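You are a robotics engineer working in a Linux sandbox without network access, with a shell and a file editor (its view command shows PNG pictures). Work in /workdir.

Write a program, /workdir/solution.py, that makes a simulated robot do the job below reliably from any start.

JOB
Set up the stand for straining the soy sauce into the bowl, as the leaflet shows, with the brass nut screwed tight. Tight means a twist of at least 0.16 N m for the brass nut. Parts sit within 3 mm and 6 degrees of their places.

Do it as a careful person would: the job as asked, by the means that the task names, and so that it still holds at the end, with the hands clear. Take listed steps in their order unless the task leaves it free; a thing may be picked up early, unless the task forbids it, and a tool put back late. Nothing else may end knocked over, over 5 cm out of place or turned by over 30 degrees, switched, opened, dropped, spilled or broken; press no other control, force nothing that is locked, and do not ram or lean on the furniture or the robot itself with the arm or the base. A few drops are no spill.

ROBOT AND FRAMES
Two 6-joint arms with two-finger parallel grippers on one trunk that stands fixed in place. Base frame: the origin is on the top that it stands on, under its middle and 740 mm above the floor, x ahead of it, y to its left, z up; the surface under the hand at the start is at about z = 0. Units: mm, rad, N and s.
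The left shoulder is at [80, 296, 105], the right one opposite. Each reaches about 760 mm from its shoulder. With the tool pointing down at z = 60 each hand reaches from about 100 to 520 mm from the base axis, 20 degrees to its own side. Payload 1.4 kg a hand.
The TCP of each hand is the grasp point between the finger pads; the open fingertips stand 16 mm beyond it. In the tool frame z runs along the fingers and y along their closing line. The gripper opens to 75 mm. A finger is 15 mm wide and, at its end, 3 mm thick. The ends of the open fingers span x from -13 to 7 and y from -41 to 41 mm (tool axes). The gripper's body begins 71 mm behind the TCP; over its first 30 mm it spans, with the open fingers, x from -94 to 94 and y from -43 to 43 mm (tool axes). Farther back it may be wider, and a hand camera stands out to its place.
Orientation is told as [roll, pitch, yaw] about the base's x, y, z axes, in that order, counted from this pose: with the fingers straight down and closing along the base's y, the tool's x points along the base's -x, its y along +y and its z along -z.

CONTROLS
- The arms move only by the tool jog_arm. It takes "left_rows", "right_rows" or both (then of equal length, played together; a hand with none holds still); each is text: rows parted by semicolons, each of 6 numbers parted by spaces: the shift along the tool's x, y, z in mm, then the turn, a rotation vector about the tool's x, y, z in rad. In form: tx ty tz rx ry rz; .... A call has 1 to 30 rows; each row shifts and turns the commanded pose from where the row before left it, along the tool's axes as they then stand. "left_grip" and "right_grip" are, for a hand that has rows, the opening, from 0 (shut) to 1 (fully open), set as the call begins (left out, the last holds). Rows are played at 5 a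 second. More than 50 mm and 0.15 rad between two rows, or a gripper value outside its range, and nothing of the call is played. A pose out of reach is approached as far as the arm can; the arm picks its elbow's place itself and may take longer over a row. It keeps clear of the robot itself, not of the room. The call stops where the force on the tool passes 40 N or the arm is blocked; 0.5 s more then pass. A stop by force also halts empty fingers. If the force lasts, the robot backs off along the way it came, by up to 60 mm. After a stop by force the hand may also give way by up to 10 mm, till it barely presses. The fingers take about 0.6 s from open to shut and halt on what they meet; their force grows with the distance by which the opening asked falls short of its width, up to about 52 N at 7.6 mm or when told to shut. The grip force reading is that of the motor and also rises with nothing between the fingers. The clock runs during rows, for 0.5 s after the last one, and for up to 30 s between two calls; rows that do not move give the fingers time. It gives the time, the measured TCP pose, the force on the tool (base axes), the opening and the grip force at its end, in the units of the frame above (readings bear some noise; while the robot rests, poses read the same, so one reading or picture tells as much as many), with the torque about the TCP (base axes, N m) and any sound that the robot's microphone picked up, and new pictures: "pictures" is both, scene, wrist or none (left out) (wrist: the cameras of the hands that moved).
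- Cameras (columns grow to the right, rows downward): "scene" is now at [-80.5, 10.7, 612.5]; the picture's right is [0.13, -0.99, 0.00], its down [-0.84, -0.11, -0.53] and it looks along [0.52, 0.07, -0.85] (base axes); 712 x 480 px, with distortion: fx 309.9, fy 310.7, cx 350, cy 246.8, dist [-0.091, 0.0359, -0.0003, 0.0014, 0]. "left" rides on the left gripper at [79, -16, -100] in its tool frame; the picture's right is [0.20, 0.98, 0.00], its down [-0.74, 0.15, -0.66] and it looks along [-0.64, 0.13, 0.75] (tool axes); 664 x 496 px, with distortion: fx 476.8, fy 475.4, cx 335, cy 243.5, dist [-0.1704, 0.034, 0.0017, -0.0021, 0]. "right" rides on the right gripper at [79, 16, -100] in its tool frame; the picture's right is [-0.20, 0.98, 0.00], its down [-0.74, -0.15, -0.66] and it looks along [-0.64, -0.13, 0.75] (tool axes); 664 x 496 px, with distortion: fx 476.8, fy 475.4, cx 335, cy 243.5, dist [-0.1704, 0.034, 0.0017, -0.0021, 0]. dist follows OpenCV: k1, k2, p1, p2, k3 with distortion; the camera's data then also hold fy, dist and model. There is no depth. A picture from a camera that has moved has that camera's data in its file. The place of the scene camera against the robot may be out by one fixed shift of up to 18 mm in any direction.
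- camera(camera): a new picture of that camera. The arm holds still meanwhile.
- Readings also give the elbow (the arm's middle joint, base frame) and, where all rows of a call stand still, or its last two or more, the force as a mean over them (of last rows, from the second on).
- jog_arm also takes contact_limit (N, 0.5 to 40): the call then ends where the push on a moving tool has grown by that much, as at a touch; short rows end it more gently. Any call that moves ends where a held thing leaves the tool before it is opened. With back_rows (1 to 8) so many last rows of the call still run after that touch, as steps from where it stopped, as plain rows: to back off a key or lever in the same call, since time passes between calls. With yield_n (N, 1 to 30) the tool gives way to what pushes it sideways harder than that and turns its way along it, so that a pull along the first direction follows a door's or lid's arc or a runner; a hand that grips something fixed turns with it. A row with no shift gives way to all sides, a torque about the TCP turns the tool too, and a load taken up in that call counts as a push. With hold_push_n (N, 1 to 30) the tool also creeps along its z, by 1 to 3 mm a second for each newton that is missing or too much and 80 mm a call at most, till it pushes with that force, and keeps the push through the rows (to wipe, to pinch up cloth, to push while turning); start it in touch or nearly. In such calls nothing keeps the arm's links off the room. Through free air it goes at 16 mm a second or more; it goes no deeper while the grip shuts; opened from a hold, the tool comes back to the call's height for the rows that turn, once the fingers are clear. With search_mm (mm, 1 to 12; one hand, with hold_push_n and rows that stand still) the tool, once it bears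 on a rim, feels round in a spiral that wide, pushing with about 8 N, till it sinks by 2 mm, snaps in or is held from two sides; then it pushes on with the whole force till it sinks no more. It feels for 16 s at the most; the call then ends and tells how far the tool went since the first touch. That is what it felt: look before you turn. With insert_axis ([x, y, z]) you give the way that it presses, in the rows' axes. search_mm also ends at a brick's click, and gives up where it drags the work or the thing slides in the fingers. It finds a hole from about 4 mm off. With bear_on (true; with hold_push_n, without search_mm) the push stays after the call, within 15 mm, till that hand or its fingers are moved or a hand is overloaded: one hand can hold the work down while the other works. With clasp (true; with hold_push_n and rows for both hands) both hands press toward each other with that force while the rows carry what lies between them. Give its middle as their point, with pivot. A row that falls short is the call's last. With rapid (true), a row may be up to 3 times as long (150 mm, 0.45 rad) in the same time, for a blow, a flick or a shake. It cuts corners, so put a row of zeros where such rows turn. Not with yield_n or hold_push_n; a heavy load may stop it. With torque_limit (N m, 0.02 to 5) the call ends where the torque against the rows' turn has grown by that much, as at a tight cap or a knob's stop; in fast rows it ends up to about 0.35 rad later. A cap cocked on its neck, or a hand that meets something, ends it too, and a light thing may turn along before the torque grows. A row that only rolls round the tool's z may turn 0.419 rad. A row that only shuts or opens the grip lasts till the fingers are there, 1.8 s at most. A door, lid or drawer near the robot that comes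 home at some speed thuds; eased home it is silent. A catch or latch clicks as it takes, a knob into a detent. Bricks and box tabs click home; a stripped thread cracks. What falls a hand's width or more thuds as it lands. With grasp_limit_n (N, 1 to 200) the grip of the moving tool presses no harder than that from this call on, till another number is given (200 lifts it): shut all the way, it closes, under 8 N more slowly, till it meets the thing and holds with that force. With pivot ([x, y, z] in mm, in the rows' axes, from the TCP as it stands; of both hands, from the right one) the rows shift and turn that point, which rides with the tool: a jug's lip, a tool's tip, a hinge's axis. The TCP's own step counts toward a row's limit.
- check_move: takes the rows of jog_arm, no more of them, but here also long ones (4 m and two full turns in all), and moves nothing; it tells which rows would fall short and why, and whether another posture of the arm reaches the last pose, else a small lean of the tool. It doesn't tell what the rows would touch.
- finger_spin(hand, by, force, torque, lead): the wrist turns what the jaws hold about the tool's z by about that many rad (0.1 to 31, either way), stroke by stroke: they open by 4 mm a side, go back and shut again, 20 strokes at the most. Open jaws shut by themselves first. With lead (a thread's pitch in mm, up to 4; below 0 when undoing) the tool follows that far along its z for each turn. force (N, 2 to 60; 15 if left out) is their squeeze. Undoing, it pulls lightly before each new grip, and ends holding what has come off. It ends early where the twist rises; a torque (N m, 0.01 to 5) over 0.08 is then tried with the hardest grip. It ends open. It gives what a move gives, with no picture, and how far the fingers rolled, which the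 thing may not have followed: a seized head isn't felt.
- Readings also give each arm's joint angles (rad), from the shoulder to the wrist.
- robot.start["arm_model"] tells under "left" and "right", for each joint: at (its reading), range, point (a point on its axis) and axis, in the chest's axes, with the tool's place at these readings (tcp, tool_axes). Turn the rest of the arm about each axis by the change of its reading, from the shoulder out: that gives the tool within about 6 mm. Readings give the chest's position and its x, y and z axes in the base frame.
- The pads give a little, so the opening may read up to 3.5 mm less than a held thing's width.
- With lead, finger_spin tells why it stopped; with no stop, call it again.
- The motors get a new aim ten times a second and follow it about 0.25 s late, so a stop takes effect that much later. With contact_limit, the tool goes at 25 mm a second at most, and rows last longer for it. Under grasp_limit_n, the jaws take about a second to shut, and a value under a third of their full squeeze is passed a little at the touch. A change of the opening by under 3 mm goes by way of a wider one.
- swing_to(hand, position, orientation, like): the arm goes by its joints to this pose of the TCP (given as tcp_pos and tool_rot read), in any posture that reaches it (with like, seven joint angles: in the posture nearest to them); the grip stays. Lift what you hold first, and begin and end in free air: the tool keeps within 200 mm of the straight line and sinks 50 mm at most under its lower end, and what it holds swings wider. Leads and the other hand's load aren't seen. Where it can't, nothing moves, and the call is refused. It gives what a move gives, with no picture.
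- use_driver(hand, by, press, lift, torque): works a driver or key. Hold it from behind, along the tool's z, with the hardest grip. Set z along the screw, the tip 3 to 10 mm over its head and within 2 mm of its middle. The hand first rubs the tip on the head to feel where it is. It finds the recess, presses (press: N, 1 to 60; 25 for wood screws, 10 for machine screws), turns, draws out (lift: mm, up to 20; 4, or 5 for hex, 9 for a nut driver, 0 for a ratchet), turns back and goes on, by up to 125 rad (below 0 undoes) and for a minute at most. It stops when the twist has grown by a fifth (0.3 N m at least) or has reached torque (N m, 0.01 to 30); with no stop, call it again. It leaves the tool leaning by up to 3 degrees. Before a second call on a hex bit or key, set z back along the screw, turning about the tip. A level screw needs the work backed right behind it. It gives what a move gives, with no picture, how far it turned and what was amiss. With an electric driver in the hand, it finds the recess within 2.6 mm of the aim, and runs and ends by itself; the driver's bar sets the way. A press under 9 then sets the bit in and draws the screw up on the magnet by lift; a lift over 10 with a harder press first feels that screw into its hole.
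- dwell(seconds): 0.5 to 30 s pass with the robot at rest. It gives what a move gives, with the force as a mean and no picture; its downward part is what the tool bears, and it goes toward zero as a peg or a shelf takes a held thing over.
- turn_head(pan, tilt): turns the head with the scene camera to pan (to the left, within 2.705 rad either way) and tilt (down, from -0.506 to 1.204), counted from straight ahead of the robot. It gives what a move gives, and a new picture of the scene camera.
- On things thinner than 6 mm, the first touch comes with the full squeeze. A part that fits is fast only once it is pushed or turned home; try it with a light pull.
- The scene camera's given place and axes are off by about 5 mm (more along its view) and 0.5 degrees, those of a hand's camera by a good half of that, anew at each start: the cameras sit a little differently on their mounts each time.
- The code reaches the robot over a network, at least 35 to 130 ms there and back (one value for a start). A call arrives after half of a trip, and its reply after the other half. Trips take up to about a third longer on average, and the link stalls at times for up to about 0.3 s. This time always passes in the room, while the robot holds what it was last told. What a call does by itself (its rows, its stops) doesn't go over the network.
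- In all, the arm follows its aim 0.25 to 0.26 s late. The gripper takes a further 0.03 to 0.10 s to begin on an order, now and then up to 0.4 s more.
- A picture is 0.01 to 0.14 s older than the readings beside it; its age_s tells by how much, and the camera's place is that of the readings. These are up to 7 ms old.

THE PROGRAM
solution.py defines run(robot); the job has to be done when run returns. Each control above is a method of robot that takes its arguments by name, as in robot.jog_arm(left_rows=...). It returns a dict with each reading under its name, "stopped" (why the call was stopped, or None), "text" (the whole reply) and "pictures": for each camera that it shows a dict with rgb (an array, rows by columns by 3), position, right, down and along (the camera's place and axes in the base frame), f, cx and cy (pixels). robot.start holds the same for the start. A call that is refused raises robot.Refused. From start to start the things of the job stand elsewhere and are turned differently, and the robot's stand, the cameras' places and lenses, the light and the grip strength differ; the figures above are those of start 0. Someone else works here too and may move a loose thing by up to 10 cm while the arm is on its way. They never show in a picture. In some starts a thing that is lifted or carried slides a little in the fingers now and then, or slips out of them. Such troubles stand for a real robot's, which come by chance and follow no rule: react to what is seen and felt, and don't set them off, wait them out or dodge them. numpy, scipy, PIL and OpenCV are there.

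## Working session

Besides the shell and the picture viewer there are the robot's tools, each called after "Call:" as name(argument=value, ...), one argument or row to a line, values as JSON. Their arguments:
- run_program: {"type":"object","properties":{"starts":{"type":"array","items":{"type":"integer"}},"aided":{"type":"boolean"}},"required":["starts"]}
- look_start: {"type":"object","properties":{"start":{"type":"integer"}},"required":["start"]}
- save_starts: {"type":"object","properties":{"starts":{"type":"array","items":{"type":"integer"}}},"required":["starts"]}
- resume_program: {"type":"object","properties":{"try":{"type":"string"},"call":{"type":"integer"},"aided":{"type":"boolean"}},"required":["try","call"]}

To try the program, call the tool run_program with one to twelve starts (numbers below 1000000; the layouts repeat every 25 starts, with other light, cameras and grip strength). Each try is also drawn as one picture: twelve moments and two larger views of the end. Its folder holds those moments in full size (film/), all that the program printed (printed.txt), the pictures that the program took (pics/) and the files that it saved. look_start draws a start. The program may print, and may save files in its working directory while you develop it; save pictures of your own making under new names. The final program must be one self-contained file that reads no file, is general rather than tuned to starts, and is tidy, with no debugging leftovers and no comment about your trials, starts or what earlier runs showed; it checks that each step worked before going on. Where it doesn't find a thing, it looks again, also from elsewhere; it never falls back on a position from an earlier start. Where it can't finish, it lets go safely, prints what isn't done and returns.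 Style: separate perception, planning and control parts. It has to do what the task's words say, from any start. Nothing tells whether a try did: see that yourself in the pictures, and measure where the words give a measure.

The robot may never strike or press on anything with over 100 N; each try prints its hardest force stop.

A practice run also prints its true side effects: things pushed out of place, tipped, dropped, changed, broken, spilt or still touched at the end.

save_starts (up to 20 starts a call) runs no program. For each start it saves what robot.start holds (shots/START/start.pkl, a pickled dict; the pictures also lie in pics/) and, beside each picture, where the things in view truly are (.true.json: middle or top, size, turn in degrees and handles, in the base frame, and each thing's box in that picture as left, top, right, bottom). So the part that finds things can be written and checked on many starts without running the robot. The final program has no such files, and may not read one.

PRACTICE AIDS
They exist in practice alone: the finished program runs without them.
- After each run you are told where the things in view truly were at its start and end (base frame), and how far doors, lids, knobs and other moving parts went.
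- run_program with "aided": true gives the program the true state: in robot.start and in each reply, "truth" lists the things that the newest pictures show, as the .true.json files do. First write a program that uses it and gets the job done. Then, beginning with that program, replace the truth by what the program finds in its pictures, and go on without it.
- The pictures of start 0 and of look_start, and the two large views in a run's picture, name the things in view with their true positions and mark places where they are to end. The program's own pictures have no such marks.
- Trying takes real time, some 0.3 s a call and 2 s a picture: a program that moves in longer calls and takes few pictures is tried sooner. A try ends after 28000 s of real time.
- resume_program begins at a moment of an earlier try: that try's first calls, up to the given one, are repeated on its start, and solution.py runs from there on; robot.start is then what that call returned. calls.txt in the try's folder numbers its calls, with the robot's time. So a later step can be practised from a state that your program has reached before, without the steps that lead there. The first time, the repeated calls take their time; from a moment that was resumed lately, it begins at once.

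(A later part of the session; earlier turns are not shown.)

```bash
cd /workdir; cat src/00_head.py src/10_geometry.py src/20_robot.py src/25_kit.py
```

```text
"""Set up the straining stand as its leaflet shows.

Units are mm, rad, N and s; poses are 4 x 4 matrices.  The file has these parts:

  models      geometry, the shapes of the kit and the robot's own build
  perception  finds things by fitting their outlines to pictures, and learns
              from the same fits where the arms and cameras truly are
  planning    grips, regrasps, viewpoints and collision-free paths
  control     moves the soft, rubbing joints to where a plan wants them
  the job     the leaflet's steps, each checked before the next begins
"""
import itertools
from contextlib import suppress
from dataclasses import dataclass
from functools import cached_property, lru_cache

import cv2
import numpy as np
from scipy.linalg import block_diag
from scipy.sparse.csgraph import dijkstra
from scipy.spatial import ConvexHull
from scipy.spatial.transform import Rotation
# =============================================================================
# Models: geometry
# =============================================================================

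X, Y, Z = 0, 1, 2
UP = np.array([0.0, 0.0, 1.0])
RANDOM = np.random.default_rng(0)


class Setback(Exception):
    """Something did not go as planned; the caller may look again and retry."""


def shift(x, y, z):
    """Poses that shift by the given amounts."""
    offset = np.stack(np.broadcast_arrays(x, y, z), -1)
    pose = np.tile(np.eye(4), offset.shape[:-1] + (1, 1))
    pose[..., :3, 3] = offset
    return pose


def turn(axis, angle):
    """Poses that turn about a coordinate axis."""
    i, j = (axis + 1) % 3, (axis + 2) % 3
    pose = np.tile(np.eye(4), np.shape(angle) + (1, 1))
    pose[..., i, i] = pose[..., j, j] = np.cos(angle)
    pose[..., j, i] = np.sin(angle)
    pose[..., i, j] = -np.sin(angle)
    return pose


def circle(count):
    """Evenly spaced turns about z."""
    return turn(Z, np.arange(count) * 2 * np.pi / count)


def products(*factors):
    """Every product of one pose from each factor, as a flat array."""
    result = np.eye(4)[None]
    for factor in factors:
        result = (result[:, None] @ np.reshape(factor, (1, -1, 4, 4))).reshape(-1, 4, 4)
    return result


def inverse(pose):
    result = pose.copy()
    result[..., :3, :3] = np.swapaxes(pose[..., :3, :3], -1, -2)
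    result[..., :3, 3:] = -result[..., :3, :3] @ pose[..., :3, 3:]
    return result


def apply(pose, points):
    """Points (n x 3) as carried by one pose or by each of many."""
    return points @ np.swapaxes(pose[..., :3, :3], -1, -2) + pose[..., None, :3, 3]


def from_step(step):
    """The pose for a step: a shift and a rotation vector."""
    step = np.asarray(step, float)
    pose = shift(step[..., 0], step[..., 1], step[..., 2])
    rotation = Rotation.from_rotvec(step[..., 3:].reshape(-1, 3))
    pose[..., :3, :3] = rotation.as_matrix().reshape(step.shape[:-1] + (3, 3))
    return pose


def to_step(pose):
    rotation = Rotation.from_matrix(pose[..., :3, :3].reshape(-1, 3, 3))
    return np.concatenate([pose[..., :3, 3], rotation.as_rotvec().reshape(pose.shape[:-2] + (3,))], -1)


def adjoint(pose):
    """Carries a small step from a pose's own axes to the axes it is given in."""
    result = np.zeros((6, 6))
    result[:3, :3] = result[3:, 3:] = pose[:3, :3]
    result[:3, 3:] = np.cross(pose[:3, 3], pose[:3, :3].T).T
    return result


def norm(vectors):
    return np.linalg.norm(vectors, axis=-1)


def unit(vectors):
    return vectors / np.maximum(norm(vectors), 1e-12)[..., None]


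def tilt_of(pose):
    """The angle between a pose's z and the vertical."""
    return np.arccos(np.clip(pose[..., 2, 2], -1, 1))


def spread(shift_sd, turn_sd):
    """The covariance of a step with these standard deviations."""
    return np.diag(np.r_[np.broadcast_to(shift_sd, 3), np.broadcast_to(turn_sd, 3)] ** 2.0)


def carried(pose, covariance):
    """The covariance of a step in a pose's own axes, as it reads in the axes that the pose is given in."""
    return adjoint(pose) @ covariance @ adjoint(pose).T


def segment_distance(points, start, end):
    """Distance of points from line segments (broadcast against each other)."""
    along = end - start
    share = ((points - start) * along).sum(-1) / np.maximum((along * along).sum(-1), 1e-9)
    return norm(points - start - np.clip(share, 0, 1)[..., None] * along)


class Piece:
    """A closed triangle mesh with a colour and, if it is an obstacle, a distance function."""

    def __init__(self, vertices, faces, colour=None, distance=None):
        self.vertices, self.faces, self.colour, self.distance = vertices, faces, colour, distance

    def moved(self, pose):
        back = inverse(pose)
        return Piece(apply(pose, self.vertices), self.faces, self.colour,
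                     lambda points: self.distance(apply(back, points)))


def skin(rings):
    """Vertices and faces that join a closed series of counter-clockwise rings."""
    vertices, index = np.unique(np.round(np.reshape(rings, (-1, 3)), 6) + 0.0, axis=0, return_inverse=True)
    a = index.reshape(np.shape(rings)[:2])
    b, c, d = np.roll(a, -1, 1), np.roll(a, (-1, -1), (0, 1)), np.roll(a, -1, 0)
    faces = np.stack([a, b, c, a, c, d], -1).reshape(-1, 3)
    return vertices, faces[(faces != np.roll(faces, 1, 1)).all(1)]


def lathe(profile, colour=None, sides=40):
    """A solid of revolution from a counter-clockwise (radius, height) loop; square with 4 sides."""
    profile = np.array(profile, float)
    angles = (np.arange(sides) + 0.5) * 2 * np.pi / sides
    corner = np.sqrt(2) if sides == 4 else 1.0
    rings = [np.c_[r * corner * np.cos(angles), r * corner * np.sin(angles), np.full(sides, z)] for r, z in profile]

    low, high, cell = np.array([0, profile[:, 1].min() - 40]), profile.max(0) + 40, 0.5
    grid = np.stack(np.meshgrid(*[np.arange(a, b, cell) for a, b in zip(low, high)], indexing="ij"), -1)
    edges = [(a, b) for a, b in zip(profile, np.roll(profile, -1, 0)) if a[0] or b[0]]
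    table = np.min([segment_distance(grid, a, b) for a, b in edges], 0)
    inside = np.zeros(table.shape, np.uint8)
    cv2.fillPoly(inside, [np.round((profile - low) / cell)[:, ::-1].astype(np.int32)], 1)
    table[inside > 0] *= -1

    def distance(points):
        radius = np.abs(points[:, :2]).max(1) if sides == 4 else np.hypot(points[:, 0], points[:, 1])
        place = (np.c_[radius, points[:, 2]] - low) / cell + 0.5
        within = np.clip(place, 0, np.array(table.shape) - 1)
        return table[tuple(within.astype(int).T)] + cell * norm(place - within)

    return Piece(*skin(rings), colour, distance)


def tube(outer, inner, bottom, top, colour=None, sides=40):
    return lathe([(inner, bottom), (outer, bottom), (outer, top), (inner, top)], colour, sides)


def box(low, high, colour=None):
    middle, half = np.add(low, high) / 2, np.subtract(high, low) / 2
    corners = np.array([(1, 1), (-1, 1), (-1, -1), (1, -1)])
    rings = [middle + half * np.c_[corners * size, np.full(4, z)] for size, z in [(0, -1), (1, -1), (1, 1), (0, 1)]]

    def distance(points):
        beyond = np.abs(points - middle) - half
        return norm(np.maximum(beyond, 0)) + np.minimum(beyond.max(1), 0)

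    return Piece(*skin(rings), colour, distance)


def wire(start, end, height, radius):
    """A level piece of round wire between two points of the x-y plane."""
    a, b = np.r_[start, height], np.r_[end, height]
    side = unit(np.cross(UP, b - a))
    angles = np.arange(12)[:, None] * np.pi / 6
    ring = radius * (np.cos(angles) * side + np.sin(angles) * UP)
    return Piece(*skin([a + 0 * ring, a + ring, b + ring, b + 0 * ring]), None,
                 lambda points: segment_distance(points, a, b) - radius)


class Solid:
    """A rigid shape made of pieces: its outline for the cameras, its bulk for the planner."""

    def __init__(self, *pieces):
        self.pieces = pieces
        starts = np.cumsum([0] + [len(piece.vertices) for piece in pieces])
        self.vertices = np.vstack([piece.vertices for piece in pieces])
        self.faces = np.vstack([piece.faces + start for piece, start in zip(pieces, starts)])
        self.colours = np.concatenate([[piece.colour or ""] * len(piece.faces) for piece in pieces])
        corners = self.vertices[self.faces]
        crossed = np.cross(corners[:, 1] - corners[:, 0], corners[:, 2] - corners[:, 0])
        self.normals, self.areas = unit(crossed), norm(crossed) / 2
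        ends = np.sort(np.stack([self.faces, np.roll(self.faces, -1, 1)], -1).reshape(-1, 2), 1)
        order = np.lexsort(ends.T)
        neighbours = (order // 3).reshape(-1, 2)
        flatness = (self.normals[neighbours[:, 0]] * self.normals[neighbours[:, 1]]).sum(1)
        bent = flatness < 0.99999
        self.edges, self.neighbours, self.creased = ends[order[::2]][bent], neighbours[bent], flatness[bent] < 0.8
        self.outward = self.normals[self.neighbours].sum(1) / np.maximum(1 + flatness[bent], 0.7)[:, None]
        self.low, self.high = self.vertices.min(0), self.vertices.max(0)
        self.corners = np.array(list(itertools.product(*zip(self.low, self.high))))
        self.middle = (self.low + self.high) / 2
        self.radius = norm(self.vertices - self.middle).max()

    def distance(self, points):
        """Signed distance of points, in the solid's own axes, from its surface."""
        return np.min([piece.distance(points) for piece in self.pieces], 0)

    def scatter(self, count):
        """Points spread evenly over the surface, and the faces they lie on."""
        faces = np.searchsorted(np.cumsum(self.areas), (np.arange(count) + 0.5) * self.areas.sum() / count)
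        weights = np.random.default_rng(0).dirichlet(np.ones(3), count)
        return (self.vertices[self.faces[faces]] * weights[..., None]).sum(1), faces

    @cached_property
    def patches(self):
        """Sample points of the coloured faces: places, normals, colours and the area each stands for."""
        points, faces = self.scatter(300)
        keep = self.colours[faces] != ""
        return points[keep], self.normals[faces[keep]], self.colours[faces[keep]], self.areas.sum() / 300

    @cached_property
    def cloud(self):
        """Some hundred surface points that stand for the solid when it is carried."""
        points = np.vstack([self.vertices, self.scatter(2000)[0]])
        chosen, nearest = [0], norm(points - points[0])
        while len(chosen) < 140:
            chosen.append(nearest.argmax())
            nearest = np.minimum(nearest, norm(points - points[chosen[-1]]))
        return points[chosen]

    def facing(self, eye):
        """Which faces look toward a point given in the solid's axes."""
        return ((eye - self.vertices[self.faces[:, 0]]) * self.normals).sum(1) > 0

    def hides(self, pose, points):
        """Which points lie behind the solid; pose and points are in a camera's axes."""
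        middle = apply(pose, self.middle[None])[0]
        hidden = segment_distance(middle, np.zeros(3), points) < self.radius
        if hidden.any():
            corners = apply(pose, self.vertices)[self.faces[self.facing(inverse(pose)[:3, 3])]]
            duals = np.cross(np.roll(corners, -1, 1), np.roll(corners, -2, 1))
            volumes = (duals[:, 0] * corners[:, 0]).sum(1)
            duals = (duals[abs(volumes) > 1e-3] / volumes[abs(volumes) > 1e-3, None, None]).astype(np.float32)
            rays = points[hidden].astype(np.float32)
            a, b, c = (rays @ duals[:, i].T for i in range(3))
            behind = a + b + c > 1 + 0.4 / norm(rays)[:, None]
            hidden[hidden] = ((a >= 0) & (b >= 0) & (c >= 0) & behind).any(1)
        return hidden

    def outline(self, pose, angle_step):
        """Points along the contours that a camera would see, with the ways along and outward; in the solid's axes."""
        facing = self.facing(inverse(pose)[:3, 3])[self.neighbours]
        shown = (facing[:, 0] != facing[:, 1]) | (self.creased & facing[:, 0])
        edges = self.edges[shown]
        ends = apply(pose, self.vertices)[edges]
        middles = ends.mean(1)
        lengths = norm(np.cross(ends[:, 1] - ends[:, 0], unit(middles))) / np.maximum(norm(middles), 60) / angle_step
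        total = np.cumsum(lengths)
        marks = np.arange(0.5, lengths.sum())
        index = np.searchsorted(total, marks)
        start, end = self.vertices[edges[index, 0]], self.vertices[edges[index, 1]]
        points = end - (end - start) * ((total[index] - marks) / lengths[index])[:, None]
        return points, unit(end - start), self.outward[shown][index]
# =============================================================================
# Models: the robot
# =============================================================================

SIDES = {"left": 1, "right": -1}
FULL_OPENING = 75.0
DOWN = turn(Y, np.pi)

UPPER_ARM, FOREARM, FOREARM_RISE, WRIST, SHOULDER = 264.0, 245.0, 60.0, 74.0, 20.0
JOINT_AXES = [Z, Y, Y, Y, Z, X]
JOINT_PLACES = [np.eye(4), shift(SHOULDER, 0, 0), shift(0, 0, UPPER_ARM) @ turn(Y, -np.pi / 2),
                shift(FOREARM, 0, FOREARM_RISE), shift(WRIST, 0, 0), np.eye(4)]
WRIST_TO_TOOL = turn(Y, np.pi / 2) @ shift(44, 0, 166.3)
JOINT_LOW = np.array([-2.58, -1.535, 0.035, -1.535, -1.535, -2.059])
JOINT_HIGH = np.array([2.58, 2.059, 3.054, 1.535, 1.535, 2.059])
LINK_MASSES = np.array([0.1, 1.47, 0.98, 0.47, 0.36, 0.6])
LINK_MIDDLES = np.array([(0, 0, 0), (0, 0, 132), (122, 0, 55), (55, 0, 50), (35, 0, 0), (85, 0, -5)], float)
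GRAVITY = 9.81
PARKED = np.array([0.0, -0.6, 1.45, 0.7, 0.0, 0.0])

ARM_FEET = {side: shift(60, 300 * sign, 105) for side, sign in SIDES.items()}
FOOT = Solid(box((-42, -104, 0), (42, 104, 22)), tube(45, 0, 22, 95))
CAMERA_MOUNTS = {"left": from_step([78.8, -16.4, -100.1, -0.5995, -0.4880, 1.3035]),
                 "right": from_step([78.8, 16.4, -100.1, -0.5150, -0.6324, 1.6897])}

# Cross-sections of a finger in tool axes: z, front x, back x, inner y, outer y (from the pad's plane).
FINGER = np.array([(15.8, 6.4, -2.8, 0.2, 2.4), (14.8, 6.8, -4.9, 0.1, 2.9), (0.0, 6.7, -18.5, 0.3, 5.5),
                   (-11.9, 6.9, -29.2, 1.0, 7.6), (-25.0, 7.0, -41.0, 1.75, 12.9), (-38.0, 7.2, -53.2, 2.6, 18.3),
                   (-53.8, 6.4, -92.2, 3.2, 25.3), (-62.0, 7.7, -94.0, 3.2, 25.0)])

# Spheres that enclose the arm's links: link, centre, radius.
ARM_SPHERES = ([(0, (0, 0, -80), 45), (0, (0, 0, -40), 45), (0, (20, 0, 0), 52)]
               + [(1, (0, 0, z), 42) for z in (60, 110, 160, 210)] + [(2, (0, 0, 0), 55), (2, (20, 0, 50), 52)]
               + [(2, (x, 0, 58), 38) for x in (70, 115, 160, 205)]
               + [(3, (0, 0, 0), 48), (3, (35, 0, 40), 45), (3, (74, 0, 48), 45), (4, (0, 0, 0), 42)])
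LINK_INDEX, LINK_CENTRES, LINK_RADII = (np.array(column) for column in zip(*ARM_SPHERES))
# Capsules for the robot's fixed parts: two ends and a radius.
MAST = [((0, 0, 0), (0, 0, 10), 52), ((0, 0, 0), (-60, 0, 560), 36), ((-60, 0, 590), (-60, 0, 640), 90)]


def link_poses(joints):
    """The poses of the six links in the axes of the arm's foot, for one posture or many."""
    poses = [np.eye(4)]
    for index, (axis, place) in enumerate(zip(JOINT_AXES, JOINT_PLACES)):
        poses.append(poses[-1] @ place @ turn(axis, joints[..., index]))
    return np.stack(poses[1:], -3)


def link_centres(links):
    """The centres of the spheres round an arm with these link poses."""
    return apply(links[..., LINK_INDEX, :, :], LINK_CENTRES[:, None])[..., 0, :]


def tool_pose(joints):
    return link_poses(joints)[..., 5, :, :] @ WRIST_TO_TOOL


def tool_slopes(joints):
    """The step of the tool, in its own axes, for each joint's turn."""
    return to_step(inverse(tool_pose(joints)) @ tool_pose(joints + 1e-5 * np.eye(6))).T / 1e-5


def read_tool(reply, side):
    pose = shift(*reply[side + "_tcp_pos"])
    pose[:3, :3] = Rotation.from_euler("xyz", reply[side + "_tool_rot"]).as_matrix()
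    return pose @ DOWN


def read_joints(reply, side):
    """An arm's six joint angles, each about its link's own axis, sharpened by the finer reading of the tool."""
    q, sign = reply[side + "_joint angles"], SIDES[side]
    joints = np.array([-sign * q[0], q[1], q[3], q[4], sign * (q[5] - np.pi / 2), -sign * q[6]])
    slopes = 0.0007 * tool_slopes(joints)
    error = to_step(inverse(ARM_FEET[side] @ tool_pose(joints)) @ read_tool(reply, side))
    return joints + 0.0007 * slopes.T @ np.linalg.solve(slopes @ slopes.T + spread(0.12, 0.0012), error)


def solve_joints(tool):
    """The elbow-up posture for tool poses in the axes of the arm's foot; NaN where out of reach."""
    wrist = tool @ inverse(WRIST_TO_TOOL)
    yaw = np.arctan2(wrist[..., 1, 3], wrist[..., 0, 3])
    local = turn(Z, -yaw) @ wrist
    pitch = np.arctan2(-local[..., 2, 0], local[..., 0, 0])
    out = local[..., 0, 3] - SHOULDER - WRIST * np.cos(pitch)
    up = local[..., 2, 3] + WRIST * np.sin(pitch)
    lower = np.hypot(FOREARM, FOREARM_RISE)
    cosine = (out ** 2 + up ** 2 - UPPER_ARM ** 2 - lower ** 2) / (2 * UPPER_ARM * lower)
    bend = np.arccos(np.where(abs(cosine) < 1, cosine, np.nan))
    shoulder = np.arctan2(out, up) - np.arctan2(lower * np.sin(bend), UPPER_ARM + lower * np.cos(bend))
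    elbow = bend + np.arctan2(FOREARM_RISE, FOREARM)
    return np.stack([yaw, shoulder, elbow, pitch - shoulder - elbow + np.pi / 2,
                     np.arcsin(np.clip(local[..., 1, 0], -1, 1)), np.arctan2(-local[..., 1, 2], local[..., 1, 1])], -1)


def joint_axes(links):
    return np.stack([links[..., index, :3, axis] for index, axis in enumerate(JOINT_AXES)], -2)


def joint_torques(joints, link, point, force):
    """The torques (N m) that a force at a point of a link puts on the joints."""
    links = link_poses(joints)
    levers = apply(links[..., link, :, :], np.reshape(point, (1, 3))) - links[..., :3, 3]
    return (np.cross(levers, force) * joint_axes(links)).sum(-1) * (np.arange(6) <= link) / 1000


def weight_torques(joints):
    """The torques that the arm's own weight puts on its joints."""
    return sum(joint_torques(joints, link, middle, -GRAVITY * mass * UP)
               for link, (middle, mass) in enumerate(zip(LINK_MIDDLES, LINK_MASSES)))


def tool_torques(joints, point, force):
    """The joint torques for a force (base axes) at a point given in tool axes."""
    return joint_torques(joints, 5, apply(WRIST_TO_TOOL, np.reshape(point, (1, 3))), force)


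def finger_solid(opening):
    """Both fingers as the hand's camera sees them."""
    rings = [[(back, outer, z), (front, outer, z), (front, inner, z), (back, inner, z)]
             for z, front, back, inner, outer in FINGER]
    caps = [np.tile(np.mean(rings[i], 0), (4, 1)) for i in (0, -1)]
    vertices, faces = skin(np.array([caps[0], *rings, caps[1]]) + (0, opening / 2, 0))
    return Solid(Piece(vertices, faces), Piece(vertices * (1, -1, 1), faces[:, ::-1]))


@lru_cache(maxsize=None)
def hand_spheres(side, opening):
    """Spheres (centres in tool axes, radii) that cover a hand, or either hand if side is None."""
    finger = []
    for z in (16, 12, 7, 1, -6, -14, -22, -30, -38, -46, -54, -62):
        front, back, inner, outer = (np.interp(-z, -FINGER[:, 0], FINGER[:, i]) for i in range(1, 5))
        back -= 8 * np.exp(-((z + 42) / 12) ** 2)
        layers = np.linspace(inner, outer, 2 if z > -30 else 3) + opening / 2
        across = np.linspace(back, front, 3 + int((front - back) / 14))
        finger += [(x, y, z, np.interp(-z, (0, 60), (0, 2.5))) for x in across for y in layers
                   if y in layers[[0, -1]] or x in across[[0, -1]]]
    rack = [(x, y, -75, 13) for x in np.linspace(-88, 0, 7) for y in np.linspace(-36, 36, 5)]
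    rack += [(x, y * (opening / 2 + 15), -70, 12) for x in np.linspace(-88, 0, 6) for y in (-1, 1)]
    body = [(-44, 0, -105, 38), (-44, 0, -135, 38), (-88, 10, -92, 22), (-88, -10, -92, 22)]
    for sign in [SIDES[side]] if side else SIDES.values():
        body += [(x, -x / 5 * sign, -104, 12) for x in (0, 20, 40, 60)] + [(81, -17 * sign, -101, 25)]
    spheres = np.vstack([finger, np.multiply(finger, (1, -1, 1, 1)), rack, body])
    return spheres[:, :3], spheres[:, 3]
# =============================================================================
# Models: the kit and the other things on the table
# =============================================================================

ROUND, SQUARE, PLAIN = circle(24), circle(4), circle(1)
SOCKET_X, RING_REACH, BASE_HEIGHT, BOARD_HEIGHT = 70.0, 105.0, 20.0, 8.0
POST_HOLDER = shift(85, -85, BOARD_HEIGHT)


@dataclass(eq=False)
class Kind:
    """What is known beforehand about one kind of thing."""
    solid: Solid
    symmetry: np.ndarray          # poses that leave it looking the same
    rests: tuple = (np.eye(4),)   # ways it can lie on a flat top, the usual one first
    width: float = 0.0            # between the jaws; 0 for things that are never picked up
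    pinches: np.ndarray = None    # where the jaws take it: poses with y along their closing line
    mass: float = 0.0
    balance: tuple = (0, 0, 0)    # its centre of mass
    stands: bool = True           # whether it can safely be set down the usual way
    lean: float = np.pi           # how far the fingers may lean from its axis

    @property
    def colour(self):
        """The colour by which it is sought."""
        return self.solid.colours[self.solid.colours != ""][-1]

    def centre(self, pose):
        return apply(pose, np.array([self.balance], float))[..., 0, :]

    @cached_property
    def resting_poses(self):
        """The ways it can lie with its centre over the origin, in steps of heading; the usual way first."""
        groups = []
        for rest in self.rests:
            x, y, _ = self.centre(rest)
            lying = shift(-x, -y, -apply(rest, self.solid.vertices)[:, 2].min()) @ rest
            repeats = np.sum(self.symmetry[:, 2, 2] > 0.99) if abs(rest[2, 2]) > 0.9999 else 1
            headings = circle(24)[:24 // repeats] if self.width else turn(Z, np.linspace(-0.3, 0.3, 9))
            groups.append(headings @ lying)
        return groups


def leaned(*degrees):
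    return [turn(Y, np.radians(angle)) for angle in degrees]


def across(heights, directions=PLAIN):
    """Pinches straight across a part's axis."""
    return products(shift(0, 0, heights), directions)


def cup_handle():
    half = np.array([(28, 1.5), (45.2, 1.5), (56.8, 9.1), (78.6, 9.1), (84, 1.4)])
    loop = np.vstack([half, half[::-1] * (1, -1)])
    return [wire(a, b, 42, 1.1) for a, b in zip(loop, loop[1:])]


BASE = Kind(Solid(
    box((-105, -75, 0), (105, 75, BASE_HEIGHT), "slate"),
    lathe([(8.3, 20), (16, 20), (16, 59), (10.1, 59), (8.3, 57.2)], sides=4).moved(shift(SOCKET_X, 0, 0)),
    tube(39.2, 35.6, 20, 23.1).moved(shift(SOCKET_X - RING_REACH, 0, 0))), PLAIN)
GREEN_BOARD = Kind(Solid(
    box((-130, -130, 0), (130, 130, BOARD_HEIGHT), "pale green"),
    tube(14, 8.3, 0, 26, sides=4).moved(POST_HOLDER)), PLAIN)
BLUE_BOARD = Kind(Solid(
    box((-130, -130, 0), (130, 130, BOARD_HEIGHT), "blue"),
    tube(12, 6.5, BOARD_HEIGHT, 32).moved(shift(75, 70, 0))), PLAIN)
LEAFLET = Kind(Solid(box((0, -210, 0), (3, 210, 297), "white").moved(shift(-97, 0, 6) @ turn(Y, 0.52))), PLAIN)
TUB = Kind(Solid(
    box((-120, -95, 0), (120, 95, 70)),
    lathe([(0, 70), (60, 70), (45, 115), (0, 130)], "teal", 12)), circle(2))

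BOWL = Kind(
    Solid(lathe([(0, 0), (32.9, 0), (39.3, 7), (42.8, 14), (45.6, 24), (48.2, 41.7), (44.9, 41.7), (42.8, 24),
                 (39.5, 14.5), (34.3, 8), (26, 5.2), (0, 5.2)], "white"),
          lathe([(46.3, 35.5), (47.4, 35.5), (47.85, 38.55), (46.7, 38.55)])),
    ROUND, leaned(0, 180), 4.0, products(shift(0, 45.2, (27, 31)), turn(X, -0.15), circle(2)),
    0.10, (0, 0, 16), lean=0.55)
POST = Kind(
    Solid(lathe([(0, 0), (8, 0), (8, 40), (11, 40), (11, 86), (7, 86), (7, 189), (4, 192), (0, 192)], "steel", 4),
          lathe([(0, 192), (3.8, 192), (3.8, 209), (3, 210), (0, 210)], sides=16)),
    SQUARE, leaned(0, 87.5), 14.0, across(range(105, 176, 14)), 0.12, (0, 0, 85), stands=False)
RING_ARM = Kind(
    Solid(tube(13, 7.3, 0, 44, "black", 4),
          tube(33.2, 25.3, 0, 5, "black").moved(shift(-RING_REACH, 0, 0)),
          box((-74, -8.9, 0), (-12, 8.9, 4.99), "black")),
    PLAIN, [np.eye(4), turn(Y, np.radians(163))] + [turn(Y, 0.19) @ turn(X, side * np.pi / 2) for side in (1, -1)],
    26.0, across((22, 28, 34), SQUARE), 0.07, (-38, 0, 13))
FUNNEL = Kind(
    Solid(lathe([(3, 0), (5.9, 0), (5.9, 27.3), (24.4, 51.4), (24.4, 59.2), (29, 59.2), (29, 77.4), (26.7, 77.4),
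                 (26.7, 62.3), (23.6, 62.3), (23.2, 52), (3, 28)], "steel")),
    ROUND, leaned(0, 69, 180), 58.0, across((68, 71)), 0.05, (0, 0, 55), stands=False)
DISC = Kind(
    Solid(tube(25.2, 21.4, 0, 3.2, "steel"),
          lathe([(0, 1), (21.4, 1), (21.4, 1.5), (3, 1.5), (3, 18), (0, 18)], "steel"),
          lathe([(0, 17.8), (6.8, 17.8), (6.8, 30.3), (0, 30.3)], "red", 20)),
    ROUND, leaned(0, 124), 13.6, across((21, 24)), 0.02, (0, 0, 7))
SPACER = Kind(
    Solid(tube(12, 7.4, 0, 20, "red", 4)),
    products(SQUARE, [np.eye(4), shift(0, 0, 20) @ turn(Y, np.pi)]), leaned(0, 90),
    24.0, across((7, 10, 13)), 0.01, (0, 0, 10))
NUT = Kind(
    Solid(lathe([(4.1, 0), (8.9, 0), (8.9, 5.1), (14.7, 5.1), (14.2, 16.9), (4.1, 16.9)], "yellow", 32)),
    ROUND, leaned(0, 35, 90, 180), 29.4, across((9, 11, 13)), 0.06, (0, 0, 10))
CUP = Kind(
    Solid(lathe([(0, 0), (24.4, 0), (24.4, 26.1), (29, 26.1), (29, 44.4), (26.8, 44.4), (26.8, 29),
                 (23.7, 29), (24.2, 0.7), (21.2, 0.7), (21.2, 0.3), (0, 0.3)], "steel"), *cup_handle()),
    PLAIN, leaned(0, 180) + [turn(X, side * 1.39) for side in (1, -1)], 58.2, across((35, 38), ROUND),
    0.05, (4, 0, 24))
BASKET = Kind(
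    Solid(lathe([(0, 0), (24.8, 0), (25, 33.7), (22.7, 33.7), (22.9, 2.6), (0, 2.6)], "green")),
    ROUND, leaned(0, 90, 180), 49.8, across((18, 25, 28)), 0.02, (0, 0, 14))

FURNITURE = {"base": BASE, "green board": GREEN_BOARD, "blue board": BLUE_BOARD, "leaflet": LEAFLET, "tub": TUB}
FLAT_SOLIDS = (GREEN_BOARD.solid, BLUE_BOARD.solid, BASE.solid)


@dataclass
class Step:
    """One step of the leaflet: a part goes straight down onto its seat."""
    part: str
    kind: Kind
    host: str            # the thing that carries it
    seat: np.ndarray     # its pose in the host's axes
    travel: float        # from first touch to the seat
    play: tuple          # how far it may sit off its seat: sideways, in tilt and in heading
    mouth: float = 0.0   # the height, in the part's axes, of the edge that touches first
    thread: float = 0.0  # the last of its travel, down which it has to be screwed

    @property
    def bearing(self):
        """The pose of that edge on the seat, in the host's axes."""
        return self.seat @ shift(0, 0, self.mouth)


STEPS = [
    Step("bowl", BOWL, "base", shift(SOCKET_X - RING_REACH, 0, BASE_HEIGHT), 4, (2.2, 0.005, 0.1)),
    Step("post", POST, "base", shift(SOCKET_X, 0, BASE_HEIGHT), 39, (0.3, 0.012, 0.03)),
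    Step("lower arm", RING_ARM, "post", shift(0, 0, 86), 124, (0.3, 0.012, 0.04)),
    Step("funnel", FUNNEL, "lower arm", shift(-RING_REACH, 0, 5 - 59.2), 59, (0.9, 0.01, 0.1), 51),
    Step("gauze disc", DISC, "funnel", shift(0, 0, 62.3), 15, (1.5, 0.01, 0.1)),
    Step("spacer", SPACER, "post", shift(0, 0, 130), 80, (0.4, 0.01, 0.05)),
    Step("upper arm", RING_ARM, "post", shift(0, 0, 150), 60, (0.3, 0.012, 0.04)),
    Step("nut", NUT, "post", shift(0, 0, 194), 16, (0.4, 0.02, 0.1), thread=7.5),
    Step("cup", CUP, "upper arm", shift(-RING_REACH, 0, 5 - 26.1) @ turn(Z, -np.pi / 2), 26, (1.0, 0.01, 0.05)),
    Step("basket", BASKET, "cup", shift(0, 0, 29), 15, (1.9, 0.01, 0.1)),
]
```

```bash
cd /workdir; cat src/30_view.py src/32_fit.py src/34_belief.py
```

```text
# =============================================================================
# Perception: pictures
# =============================================================================

def ramp(values, zero, one):
    return np.clip((values - zero) / (one - zero), 0, 1)


class View:
    """One picture with its lens: projection, edges and colours."""

    def __init__(self, picture):
        self.picture, self.rgb = picture, picture["rgb"]
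        self.size = np.array(self.rgb.shape[1::-1])
        self.focal = np.array([picture["f"], picture["fy"]])
        self.centre = np.array([picture["cx"], picture["cy"]])
        self.distortion = np.array(picture["dist"], float)
        self.told_pose = shift(*picture["position"])
        self.told_pose[:3, :3] = Rotation.from_matrix(
            np.array([picture["right"], picture["down"], picture["along"]]).T).as_matrix()
        self.smooth = 16 * np.sqrt(cv2.GaussianBlur(self.rgb.astype(np.float32), (0, 0), 0.7) + 8)
        self.covered = np.zeros(self.rgb.shape[:2], bool)
        self.white = np.ones(3, np.float32)
        self.colour_maps = {}

    def project(self, points):
        flat = points[..., :2] / np.maximum(points[..., 2:], 1e-3)
        square = np.minimum((flat * flat).sum(-1, keepdims=True), 2.2)
        k1, k2, p1, p2, k3 = self.distortion
        bent = (flat * (1 + square * (k1 + square * (k2 + square * k3)))
                + 2 * flat[..., :1] * flat[..., 1:] * [p1, p2] + (square + 2 * flat * flat) * [p2, p1])
        return bent * self.focal + self.centre

    def rays(self, pixels):
        matrix = np.array([[self.focal[0], 0, self.centre[0]], [0, self.focal[1], self.centre[1]], [0, 0, 1]])
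        flat = cv2.undistortPointsIter(np.array(pixels, float).reshape(-1, 1, 2), matrix, self.distortion,
                                       None, None, (cv2.TERM_CRITERIA_COUNT, 20, 0))[:, 0]
        return np.c_[flat, np.ones(len(flat))]

    def lookup(self, image, pixels):
        index = np.clip(np.round(pixels), 0, self.size - 1).astype(int)
        return image[index[..., 1], index[..., 0]]

    def shows(self, points, border=4):
        """Which points (camera axes) fall on the uncovered picture."""
        pixels = self.project(points)
        return ((norm(points[:, :2]) < 1.48 * points[:, 2]) & (points[:, 2] > 20) & (pixels > border).all(1)
                & (pixels < self.size - 1 - border).all(1) & ~self.lookup(self.covered, pixels))

    def silhouette(self, solid, pose, grow=0):
        """The pixels that a solid covers, widened by some pixels."""
        mask = np.zeros(self.covered.shape, np.uint8)
        corners = apply(pose, solid.vertices)[solid.faces[solid.facing(inverse(pose)[:3, 3])]]
        corners = corners[(corners[..., 2] > 10).all(1)]
        rims = corners[:, :, None] + (np.roll(corners, -1, 1) - corners)[:, :, None] * np.arange(3)[:, None] / 3
        for polygon in np.clip(self.project(rims.reshape(-1, 9, 3)), -4000, 4000):
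            cv2.fillPoly(mask, [np.round(polygon).astype(np.int32)], 1)
        return cv2.dilate(mask, cv2.getStructuringElement(cv2.MORPH_ELLIPSE, (2 * grow + 1,) * 2)) > 0

    def contour(self, pose, points, directions):
        """Pixels and normals of contour points, and how a step of the pose moves each pixel."""
        seen = apply(pose, points)
        pixels = self.project(seen)
        gradients = (self.project(seen[:, None] + 0.01 * pose[:3, :3].T) - pixels[:, None]) / 0.01
        tangents = unit((gradients * directions[..., None]).sum(1))
        gradients = np.swapaxes(gradients, 1, 2)
        motion = np.concatenate([gradients, np.cross(points[:, None], gradients)], 2)
        return pixels, np.c_[tangents[:, 1], -tangents[:, 0]], motion

    def edges(self, pixels, normals, reach):
        """The four clearest edges across each normal: their offsets, and strengths from 0 to 1."""
        offsets = np.arange(-reach - 1, reach + 1.25, 0.5)
        centres = pixels[:, None] + offsets[:, None] * normals[:, None]
        tangents = np.c_[-normals[:, 1], normals[:, 0]]
        grid = centres[:, None] + np.array([-1.5, 0, 1.5])[:, None, None] * tangents[:, None, None]
        lines = cv2.remap(self.smooth, grid.reshape(-1, len(offsets), 2).astype(np.float32), None, cv2.INTER_CUBIC,
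                          borderMode=cv2.BORDER_REPLICATE).reshape(len(pixels), 3, -1, 3)
        mean = lines.mean(1)
        rise = norm(mean[:, 2:] - mean[:, :-2])
        before, here, after = rise[:, :-2], rise[:, 1:-1], rise[:, 2:]
        peak = (here >= before) & (here > after) & ~self.lookup(self.covered, centres[:, 2:-2])
        places = offsets[2:-2] + 0.25 * peak * (before - after) / np.minimum(before - 2 * here + after, -1e-6)
        clarity = peak * np.maximum(here - norm(lines[:, 2, 2:-2] - lines[:, 0, 2:-2]) * 2 / 3 - 0.8, 0)
        best = np.argsort(-clarity, 1)[:, :4]
        return np.take_along_axis(places, best, 1), np.take_along_axis(clarity / (clarity + 4), best, 1)

    @cached_property
    def edge_maps(self):
        """For eight directions, how well each pixel suits an edge with that normal."""
        dx, dy = (cv2.Sobel(self.smooth, cv2.CV_32F, i, 1 - i) / 8 for i in (1, 0))
        xx, xy, yy = (dx * dx).sum(2), (dx * dy).sum(2), (dy * dy).sum(2)
        clarity = np.maximum(np.sqrt(xx + yy) - 0.8, 0) * ~self.covered
        angle = np.arctan2(2 * xy, xx - yy) / 2
        maps = []
        for index in range(8):
            suited = (clarity / (clarity + 4) * np.cos(angle - index * np.pi / 8) ** 16).astype(np.float32)
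            suited = cv2.GaussianBlur(cv2.dilate(suited, np.ones((3, 3))), (0, 0), 1.5)
            maps.append(suited - cv2.GaussianBlur(suited, (0, 0), 10))
        return np.stack(maps, -1)

    def shrunk(self, factor):
        """The same view with fewer pixels."""
        size = tuple(np.round(self.size * factor).astype(int).tolist())
        scale = size / self.size
        (cx, cy), (f, fy) = (self.centre + 0.5) * scale - 0.5, self.focal * scale
        small = View(dict(self.picture, rgb=cv2.resize(self.rgb, size, interpolation=cv2.INTER_AREA),
                          f=f, fy=fy, cx=cx, cy=cy))
        small.covered = cv2.resize(self.covered.astype(np.uint8), size, interpolation=cv2.INTER_NEAREST) > 0
        small.white = self.white
        return small

    def daylight(self):
        """The camera's colour cast, taken from the bright things in this picture."""
        pixels = self.rgb[::4, ::4].reshape(-1, 3).astype(np.float32)
        pixels = pixels[pixels.max(1) < 250]
        bright = pixels[pixels.min(1) >= np.percentile(pixels.min(1), 70)]
        return np.median(bright / bright.mean(1, keepdims=True), 0)

    @cached_property
    def tints(self):
        """The channels divided by their mean, their range, and the brightness relative to the picture's."""
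        balanced = cv2.GaussianBlur(self.rgb.astype(np.float32), (0, 0), 0.6) / self.white
        level = balanced.mean(2)
        shares = np.moveaxis(balanced / (level + 6)[..., None], 2, 0)
        return *shares, np.ptp(shares, axis=0), level / np.percentile(level[~self.covered], 60)

    def colour(self, name):
        """How well each pixel suits a named colour, from 0 to 1."""
        if name not in self.colour_maps:
            self.colour_maps[name] = (COLOURS[name](*self.tints) * ~self.covered).astype(np.float32)
        return self.colour_maps[name]


COLOURS = {
    "red": lambda r, g, b, vivid, light: ramp(r - g, 0.5, 0.85) * ramp(g - b, 0.5, 0.35),
    "yellow": lambda r, g, b, vivid, light: ramp(g - b, 0.42, 0.62) * ramp(r - g, -0.1, 0.1),
    "green": lambda r, g, b, vivid, light: ramp(g - np.maximum(r, b), 0.3, 0.5),
    "pale green": lambda r, g, b, vivid, light: ramp(g - r, 0.14, 0.22) * ramp(g - b, 0.08, 0.16),
    "blue": lambda r, g, b, vivid, light: ramp(b - r, 0.22, 0.35) * ramp(b - g, 0.1, 0.18),
    "teal": lambda r, g, b, vivid, light: ramp(g - r, 0.3, 0.42) * ramp(abs(g - b), 0.16, 0.1),
    "wood": lambda r, g, b, vivid, light: ramp(r - g, 0.1, 0.17) * ramp(g - b, 0.1, 0.17) * ramp(light, 0.4, 0.55),
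    "white": lambda r, g, b, vivid, light: ramp(vivid, 0.22, 0.12) * ramp(light, 0.9, 1.15),
    "black": lambda r, g, b, vivid, light: ramp(vivid, 0.5, 0.3) * ramp(light, 0.45, 0.3),
    "slate": lambda r, g, b, vivid, light: ramp(vivid, 0.2, 0.1) * ramp(light, 0.9, 0.72),
    "steel": lambda r, g, b, vivid, light: ramp(vivid, 0.28, 0.16) * ramp(light, 0.15, 0.27) * ramp(light, 1.3, 1.0),
}
# =============================================================================
# Perception: fitting outlines to a picture
# =============================================================================

def visible_outline(view, solid, pose, others, spacing):
    """The contour points of a solid that neither it nor any other (solid, pose) hides."""
    outline = solid.outline(pose, spacing / view.focal[0])
    seen = apply(pose, outline[0])
    keep = view.shows(seen)
    for blocker, place in [(solid, pose), *others]:
        keep[keep] = ~blocker.hides(place, seen[keep])
    return [column[keep] for column in outline]


def direction_bins(normals):
    return np.round(np.arctan2(normals[:, 1], normals[:, 0]) * 8 / np.pi).astype(int) % 8


class Fit:
    """Moves some solids, within a joint Gaussian prior, till their outlines lie on a picture's edges.

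    Poses are in the camera's axes.  The result is `step` (six numbers a solid, in its own axes),
    the `information` that the picture holds on it, and each solid's `support`.
    """

    def __init__(self, view, solids, poses, prior, others=()):
        self.view, self.solids, self.start, self.prior, self.others = view, solids, poses, prior, list(others)
        self.step = np.zeros(len(prior))
        self.information = np.zeros_like(prior)
        self.support = np.zeros(len(solids))
        self.trace()

    @property
    def poses(self):
        return self.start @ from_step(self.step.reshape(-1, 6))

    @property
    def pull(self):
        """The slope of the picture's log likelihood at the starting poses."""
        return np.linalg.solve(self.prior, self.step) + self.information @ self.step

    def evidence(self, prior):
        """The log likelihood of the picture under another prior."""
        blend = np.eye(len(prior)) + self.information @ prior
        return 0.5 * (self.pull @ prior @ np.linalg.solve(blend, self.pull) - np.linalg.slogdet(blend)[1])

    def trace(self):
        """Pick the contour points that can be seen from the present poses."""
        placed = list(zip(self.solids, self.poses))
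        self.outlines = []
        for index, (solid, pose) in enumerate(placed):
            size = solid.radius * self.view.focal[0] / norm(apply(pose, solid.middle[None])[0])
            rest = placed[:index] + placed[index + 1:] + self.others
            self.outlines.append(visible_outline(self.view, solid, pose, rest, np.clip(size / 12, 2.5, 8)))
        self.counts = np.array([len(outline[0]) for outline in self.outlines])
        self.owners = np.repeat(np.arange(len(placed)), self.counts)

    def contours(self):
        parts = [self.view.contour(pose, *outline[:2]) for pose, outline in zip(self.poses, self.outlines)]
        pixels, normals, own_motion = (np.concatenate(column) for column in zip(*parts))
        motion = np.zeros((len(pixels), 2, len(self.solids), 6))
        motion[np.arange(len(pixels)), :, self.owners] = own_motion
        return pixels, normals, motion.reshape(len(pixels), 2, -1)

    def search(self):
        """Likely steps, found by random trials that close in on the best ones."""
        pixels, normals, motion = (array[::1 + len(self.owners) // 260] for array in self.contours())
        values, vectors = np.linalg.eigh(self.prior)
        root = vectors * np.sqrt(np.maximum(values, 0))
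        _, sizes, modes = np.linalg.svd((motion @ root).reshape(-1, len(root)), full_matrices=False)
        sizes = sizes[:10] / np.sqrt(len(pixels))
        basis = root @ modes[:10].T
        if sizes[0] < 1.5:
            return [self.step]
        moves = np.moveaxis(motion @ basis, (0, 1, 2), (2, 0, 1)).astype(np.float32)
        maps, bins, (width, height) = self.view.edge_maps.ravel(), direction_bins(normals), self.view.size

        def scores(trials):
            trials = trials.astype(np.float32)
            columns = np.clip(trials @ moves[0] + np.float32(pixels[:, 0] + 0.5), 0, width - 1).astype(np.int32)
            rows = np.clip(trials @ moves[1] + np.float32(pixels[:, 1] + 0.5), 0, height - 1).astype(np.int32)
            return maps[(rows * width + columns) * 8 + bins].sum(1) - 0.25 * (trials ** 2).sum(1)

        random = np.random.default_rng(0)
        batches = int(np.clip(np.prod(1 + sizes[:3]) / 100, 1, 10))
        trials = random.normal(size=(batches, 2000, len(sizes))) * 1.2
        marks = np.concatenate([scores(batch) for batch in trials])
        leaders = np.vstack([np.zeros(len(sizes)), trials.reshape(-1, len(sizes))[np.argsort(-marks)[:23]]])
        for reach in (4, 3, 2.5, 2, 1.5, 1):
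            jitter = random.normal(size=(len(leaders), 100, len(sizes))) * np.minimum(reach / sizes / 2, 0.8)
            jitter[:, 0] = 0
            trials = leaders[:, None] + jitter
            marks = scores(trials.reshape(-1, len(sizes))).reshape(len(leaders), -1)
            leaders = trials[np.arange(len(leaders)), marks.argmax(1)]
        chosen = []
        for leader in leaders[np.argsort(-marks.max(1))[:8]]:
            if len(chosen) < 3 and all(norm((leader - other) * sizes) > 3 for other in chosen):
                chosen.append(leader)
        return [basis @ leader for leader in chosen]

    def settle(self, widths):
        """Soft matching of contour points to nearby edges, with a shrinking capture width (pixels).

        Each solid may seem a little fatter or thinner than it is, so that thin things tell little of their distance.
        """
        if len(self.owners) < 8:
            return -np.inf
        size, stiffness = len(self.step), np.linalg.inv(self.prior)
        outward = np.vstack([outline[2] for outline in self.outlines])
        ranges = np.array([norm(apply(pose, solid.middle[None])[0]) for solid, pose in zip(self.solids, self.start)])
        firmness = np.diag(np.hypot(0.08, 0.2 * ranges / self.view.focal[0]) ** -2)
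        for width in widths:
            pixels, normals, motion = self.contours()
            slopes = (motion * normals[..., None]).sum(1)
            swelling = (slopes.reshape(len(slopes), -1, 6)[..., :3] * outward[:, None]).sum(2)
            slopes = np.c_[slopes, swelling]
            offsets, strengths = self.view.edges(pixels, normals, int(2.5 * width + 2))
            change = np.zeros(slopes.shape[1])
            for _ in range(3):
                likeness = strengths * np.exp(-0.5 * ((offsets - (slopes @ change)[:, None]) / width) ** 2)
                shares = likeness / (likeness.sum(1, keepdims=True) + 0.15)
                normal = slopes.T @ (slopes * shares.sum(1)[:, None]) / (1.5 * width) ** 2
                pull = slopes.T @ (shares * offsets).sum(1) / (1.5 * width) ** 2
                pull[:size] -= stiffness @ self.step
                change = np.linalg.solve(normal + block_diag(stiffness, firmness), pull)
            self.step = self.step + change[:size]
        shared = normal[:size, size:]
        self.information = normal[:size, :size] - shared @ np.linalg.solve(normal[size:, size:] + firmness, shared.T)
        hits = np.minimum(2 * likeness.max(1), 1)
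        self.support = np.bincount(self.owners, hits, len(self.solids)) / np.maximum(self.counts, 1)
        return hits.sum() - 0.5 * self.step @ stiffness @ self.step

    def solve(self, tries=3):
        if len(self.owners) < 8:
            return self
        starts = self.search()[:tries]
        if len(starts) > 1:
            results = []
            for self.step in starts:
                results.append((self.settle((2.0, 1.3, 0.9)), self.step))
            starts = [max(results, key=lambda result: result[0])[1]]
        self.step = starts[0]
        self.trace()
        self.settle((2.0, 1.4, 1.0))
        self.trace()
        self.settle((0.8, 0.6))
        return self
# =============================================================================
# Perception: what is believed about the arms, the cameras and the things
# =============================================================================

class Filter:
    """An extended Kalman filter whose state grows by blocks of six numbers."""

    def __init__(self):
        self.mean, self.covariance = np.zeros(0), np.zeros((0, 0))

    def add(self, covariance, mean=0.0):
        block = slice(len(self.mean), len(self.mean) + 6)
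        self.mean, self.covariance = np.pad(self.mean, (0, 6)), np.pad(self.covariance, (0, 6))
        self.fade(block, 0.0, covariance)
        self.mean[block] = mean
        return block

    def fade(self, block, kept, covariance):
        """Keep a share of what is known about a block, and fill up with fresh uncertainty."""
        self.mean[block] *= kept
        self.covariance[block] *= kept
        self.covariance[:, block] *= kept
        self.covariance[block, block] += (1 - kept ** 2) * covariance

    def constrain(self, block, slopes, change, sd):
        """Take in that a weighted sum over a block is by so much greater than believed."""
        shared = self.covariance[:, block] @ slopes
        gain = shared / (slopes @ shared[block] + sd ** 2)
        self.mean = self.mean + gain * change
        self.covariance = self.covariance - np.outer(gain, shared)

    def linearise(self, poses_of):
        """Some poses at the present mean, and the slopes of their steps over the state."""
        size = len(self.mean)
        poses = poses_of(self.mean + 1e-5 * np.eye(size + 1, size, -1))
        return poses[0], to_step(inverse(poses[0]) @ poses[1:]).reshape(size, -1).T / 1e-5

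    def absorb(self, poses_of, noise, fit):
        """Take in a fit that began from this filter's prediction."""
        before = self.mean
        for _ in range(3):
            poses, slopes = self.linearise(poses_of)
            prior = slopes @ self.covariance @ slopes.T + noise
            predicted = to_step(inverse(fit.start) @ poses).ravel() + slopes @ (before - self.mean)
            blend = np.linalg.inv(np.eye(len(prior)) + fit.information @ prior)
            self.mean = before + self.covariance @ slopes.T @ blend @ (fit.pull - fit.information @ predicted)
        gain = self.covariance @ slopes.T
        self.covariance = self.covariance - gain @ blend @ fit.information @ gain.T
        self.covariance = (self.covariance + self.covariance.T) / 2


class Arm:
    """Where an arm and its camera truly are, given what its motors read."""
    STRAY = spread(0.6, 0.002)

    def __init__(self, belief, side):
        self.belief, self.side = belief, side
        self.foot = belief.add(spread(7, 0.012))
        self.offsets = belief.add(spread(0.015, 0.04))
        self.backlash = belief.add(spread(0.001, 0.001), (0.0047, 0.0009, 0.0005, 0.0008, 0.003, 0.003))
        self.flex = belief.add(spread(0.001, 0.003), (0, 0.0007, 0.001, 0.0075, 0.006, 0.003))
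        self.mount = belief.add(spread((1.5, 1.5, 3), 0.004))
        self.stray = belief.add(self.STRAY)
        self.readings, self.lag, self.opening = np.zeros(6), np.zeros(6), FULL_OPENING
        self.load = None   # the body that it holds
        self.looks = 0     # pictures that have told where it truly is

    def note(self, readings, lag, opening):
        """Take in new readings; lag tells from -1 to 1 on which side of its command each joint rests."""
        change = abs(readings - self.readings).max() / 0.3 + abs(lag - self.lag).mean() / 4
        self.belief.fade(self.stray, np.exp(-change), self.STRAY)
        self.readings, self.lag, self.opening = readings, lag, opening

    @property
    def play(self):
        return self.belief.mean[self.backlash]

    @property
    def posture(self):
        """The readings as they would be without play in the gears; plans are made in these terms."""
        return self.readings + self.play * self.lag

    def load_torques(self, joints):
        if self.load is None:
            return np.zeros_like(joints)
        balance = self.load.kind.centre(self.load.anchor)
        return tool_torques(joints, balance, -GRAVITY * self.load.kind.mass * UP)

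    def bends(self, posture, state=None):
        """The true joint angles less the posture."""
        state = self.belief.mean if state is None else state
        return state[..., self.offsets] + state[..., self.flex] * (weight_torques(posture) + self.load_torques(posture))

    def base(self, state=None):
        state = self.belief.mean if state is None else state
        return ARM_FEET[self.side] @ from_step(state[..., self.foot])

    def pose(self, state=None):
        """The true pose of the tool."""
        state = self.belief.mean if state is None else state
        joints = self.readings + state[..., self.backlash] * self.lag + self.bends(self.readings, state)
        return self.base(state) @ tool_pose(joints) @ from_step(state[..., self.stray])

    def lens(self, state=None):
        """The camera's pose in tool axes."""
        state = self.belief.mean if state is None else state
        return CAMERA_MOUNTS[self.side] @ from_step(state[..., self.mount])

    def camera(self, state=None):
        return self.pose(state) @ self.lens(state)

    def posture_for(self, tools):
        """The postures in which the tool would truly have these poses."""
        joints = solve_joints(inverse(self.base()) @ tools @ from_step(-self.belief.mean[self.stray]))
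        return joints - self.bends(joints)

    def spheres(self, tool):
        """Centres and radii of spheres round the whole arm with its tool at a pose."""
        links = self.base() @ link_poses(solve_joints(inverse(self.base()) @ tool))
        centres, radii = hand_spheres(self.side, round(self.opening))
        return np.vstack([link_centres(links), apply(tool, centres)]), np.r_[LINK_RADII, radii]


class Head:
    """Where the scene camera truly is, given where it is told to be."""
    STRAY = spread(0.3, 0.002)

    def __init__(self, belief):
        self.belief, self.told, self.looks = belief, np.eye(4), 0
        self.foot = belief.add(spread(8, 0.002))
        self.mount = belief.add(spread((3, 3, 5), 0.008))
        self.stray = belief.add(self.STRAY)

    def note(self, told):
        self.belief.fade(self.stray, np.exp(-norm(to_step(inverse(self.told) @ told)[3:]) / 0.1), self.STRAY)
        self.told = told

    def camera(self, state=None):
        state = self.belief.mean if state is None else state
        return from_step(state[..., self.foot]) @ self.told @ from_step(state[..., self.mount] + state[..., self.stray])


class Body:
    """A thing on the table, in a hand, or seated on another thing."""

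    def __init__(self, belief, kind):
        self.belief, self.kind, self.solid = belief, kind, kind.solid
        self.block = belief.add(np.eye(6))
        self.carrier, self.anchor = None, np.eye(4)
        self.slip = None   # the covariance of a sudden move on its carrier
        self.trusted = False

    @property
    def is_loose(self):
        """Whether it is a part that is neither held nor seated."""
        return self.carrier is None and self.kind.width > 0

    def put(self, carrier, pose, covariance, slip=None):
        """Forget what was known: the thing is near this pose in its carrier's axes (None: the table's)."""
        self.carrier, self.anchor, self.slip = carrier, pose, slip
        self.belief.fade(self.block, 0.0, covariance)

    def loosen(self, share=1.0):
        """Allow for a share of a slip."""
        self.belief.covariance[self.block, self.block] += share ** 2 * self.slip

    def relative(self, state=None):
        state = self.belief.mean if state is None else state
        return self.anchor @ from_step(state[..., self.block])

    def pose(self, state=None):
        return self.relative(state) if self.carrier is None else self.carrier.pose(state) @ self.relative(state)
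```

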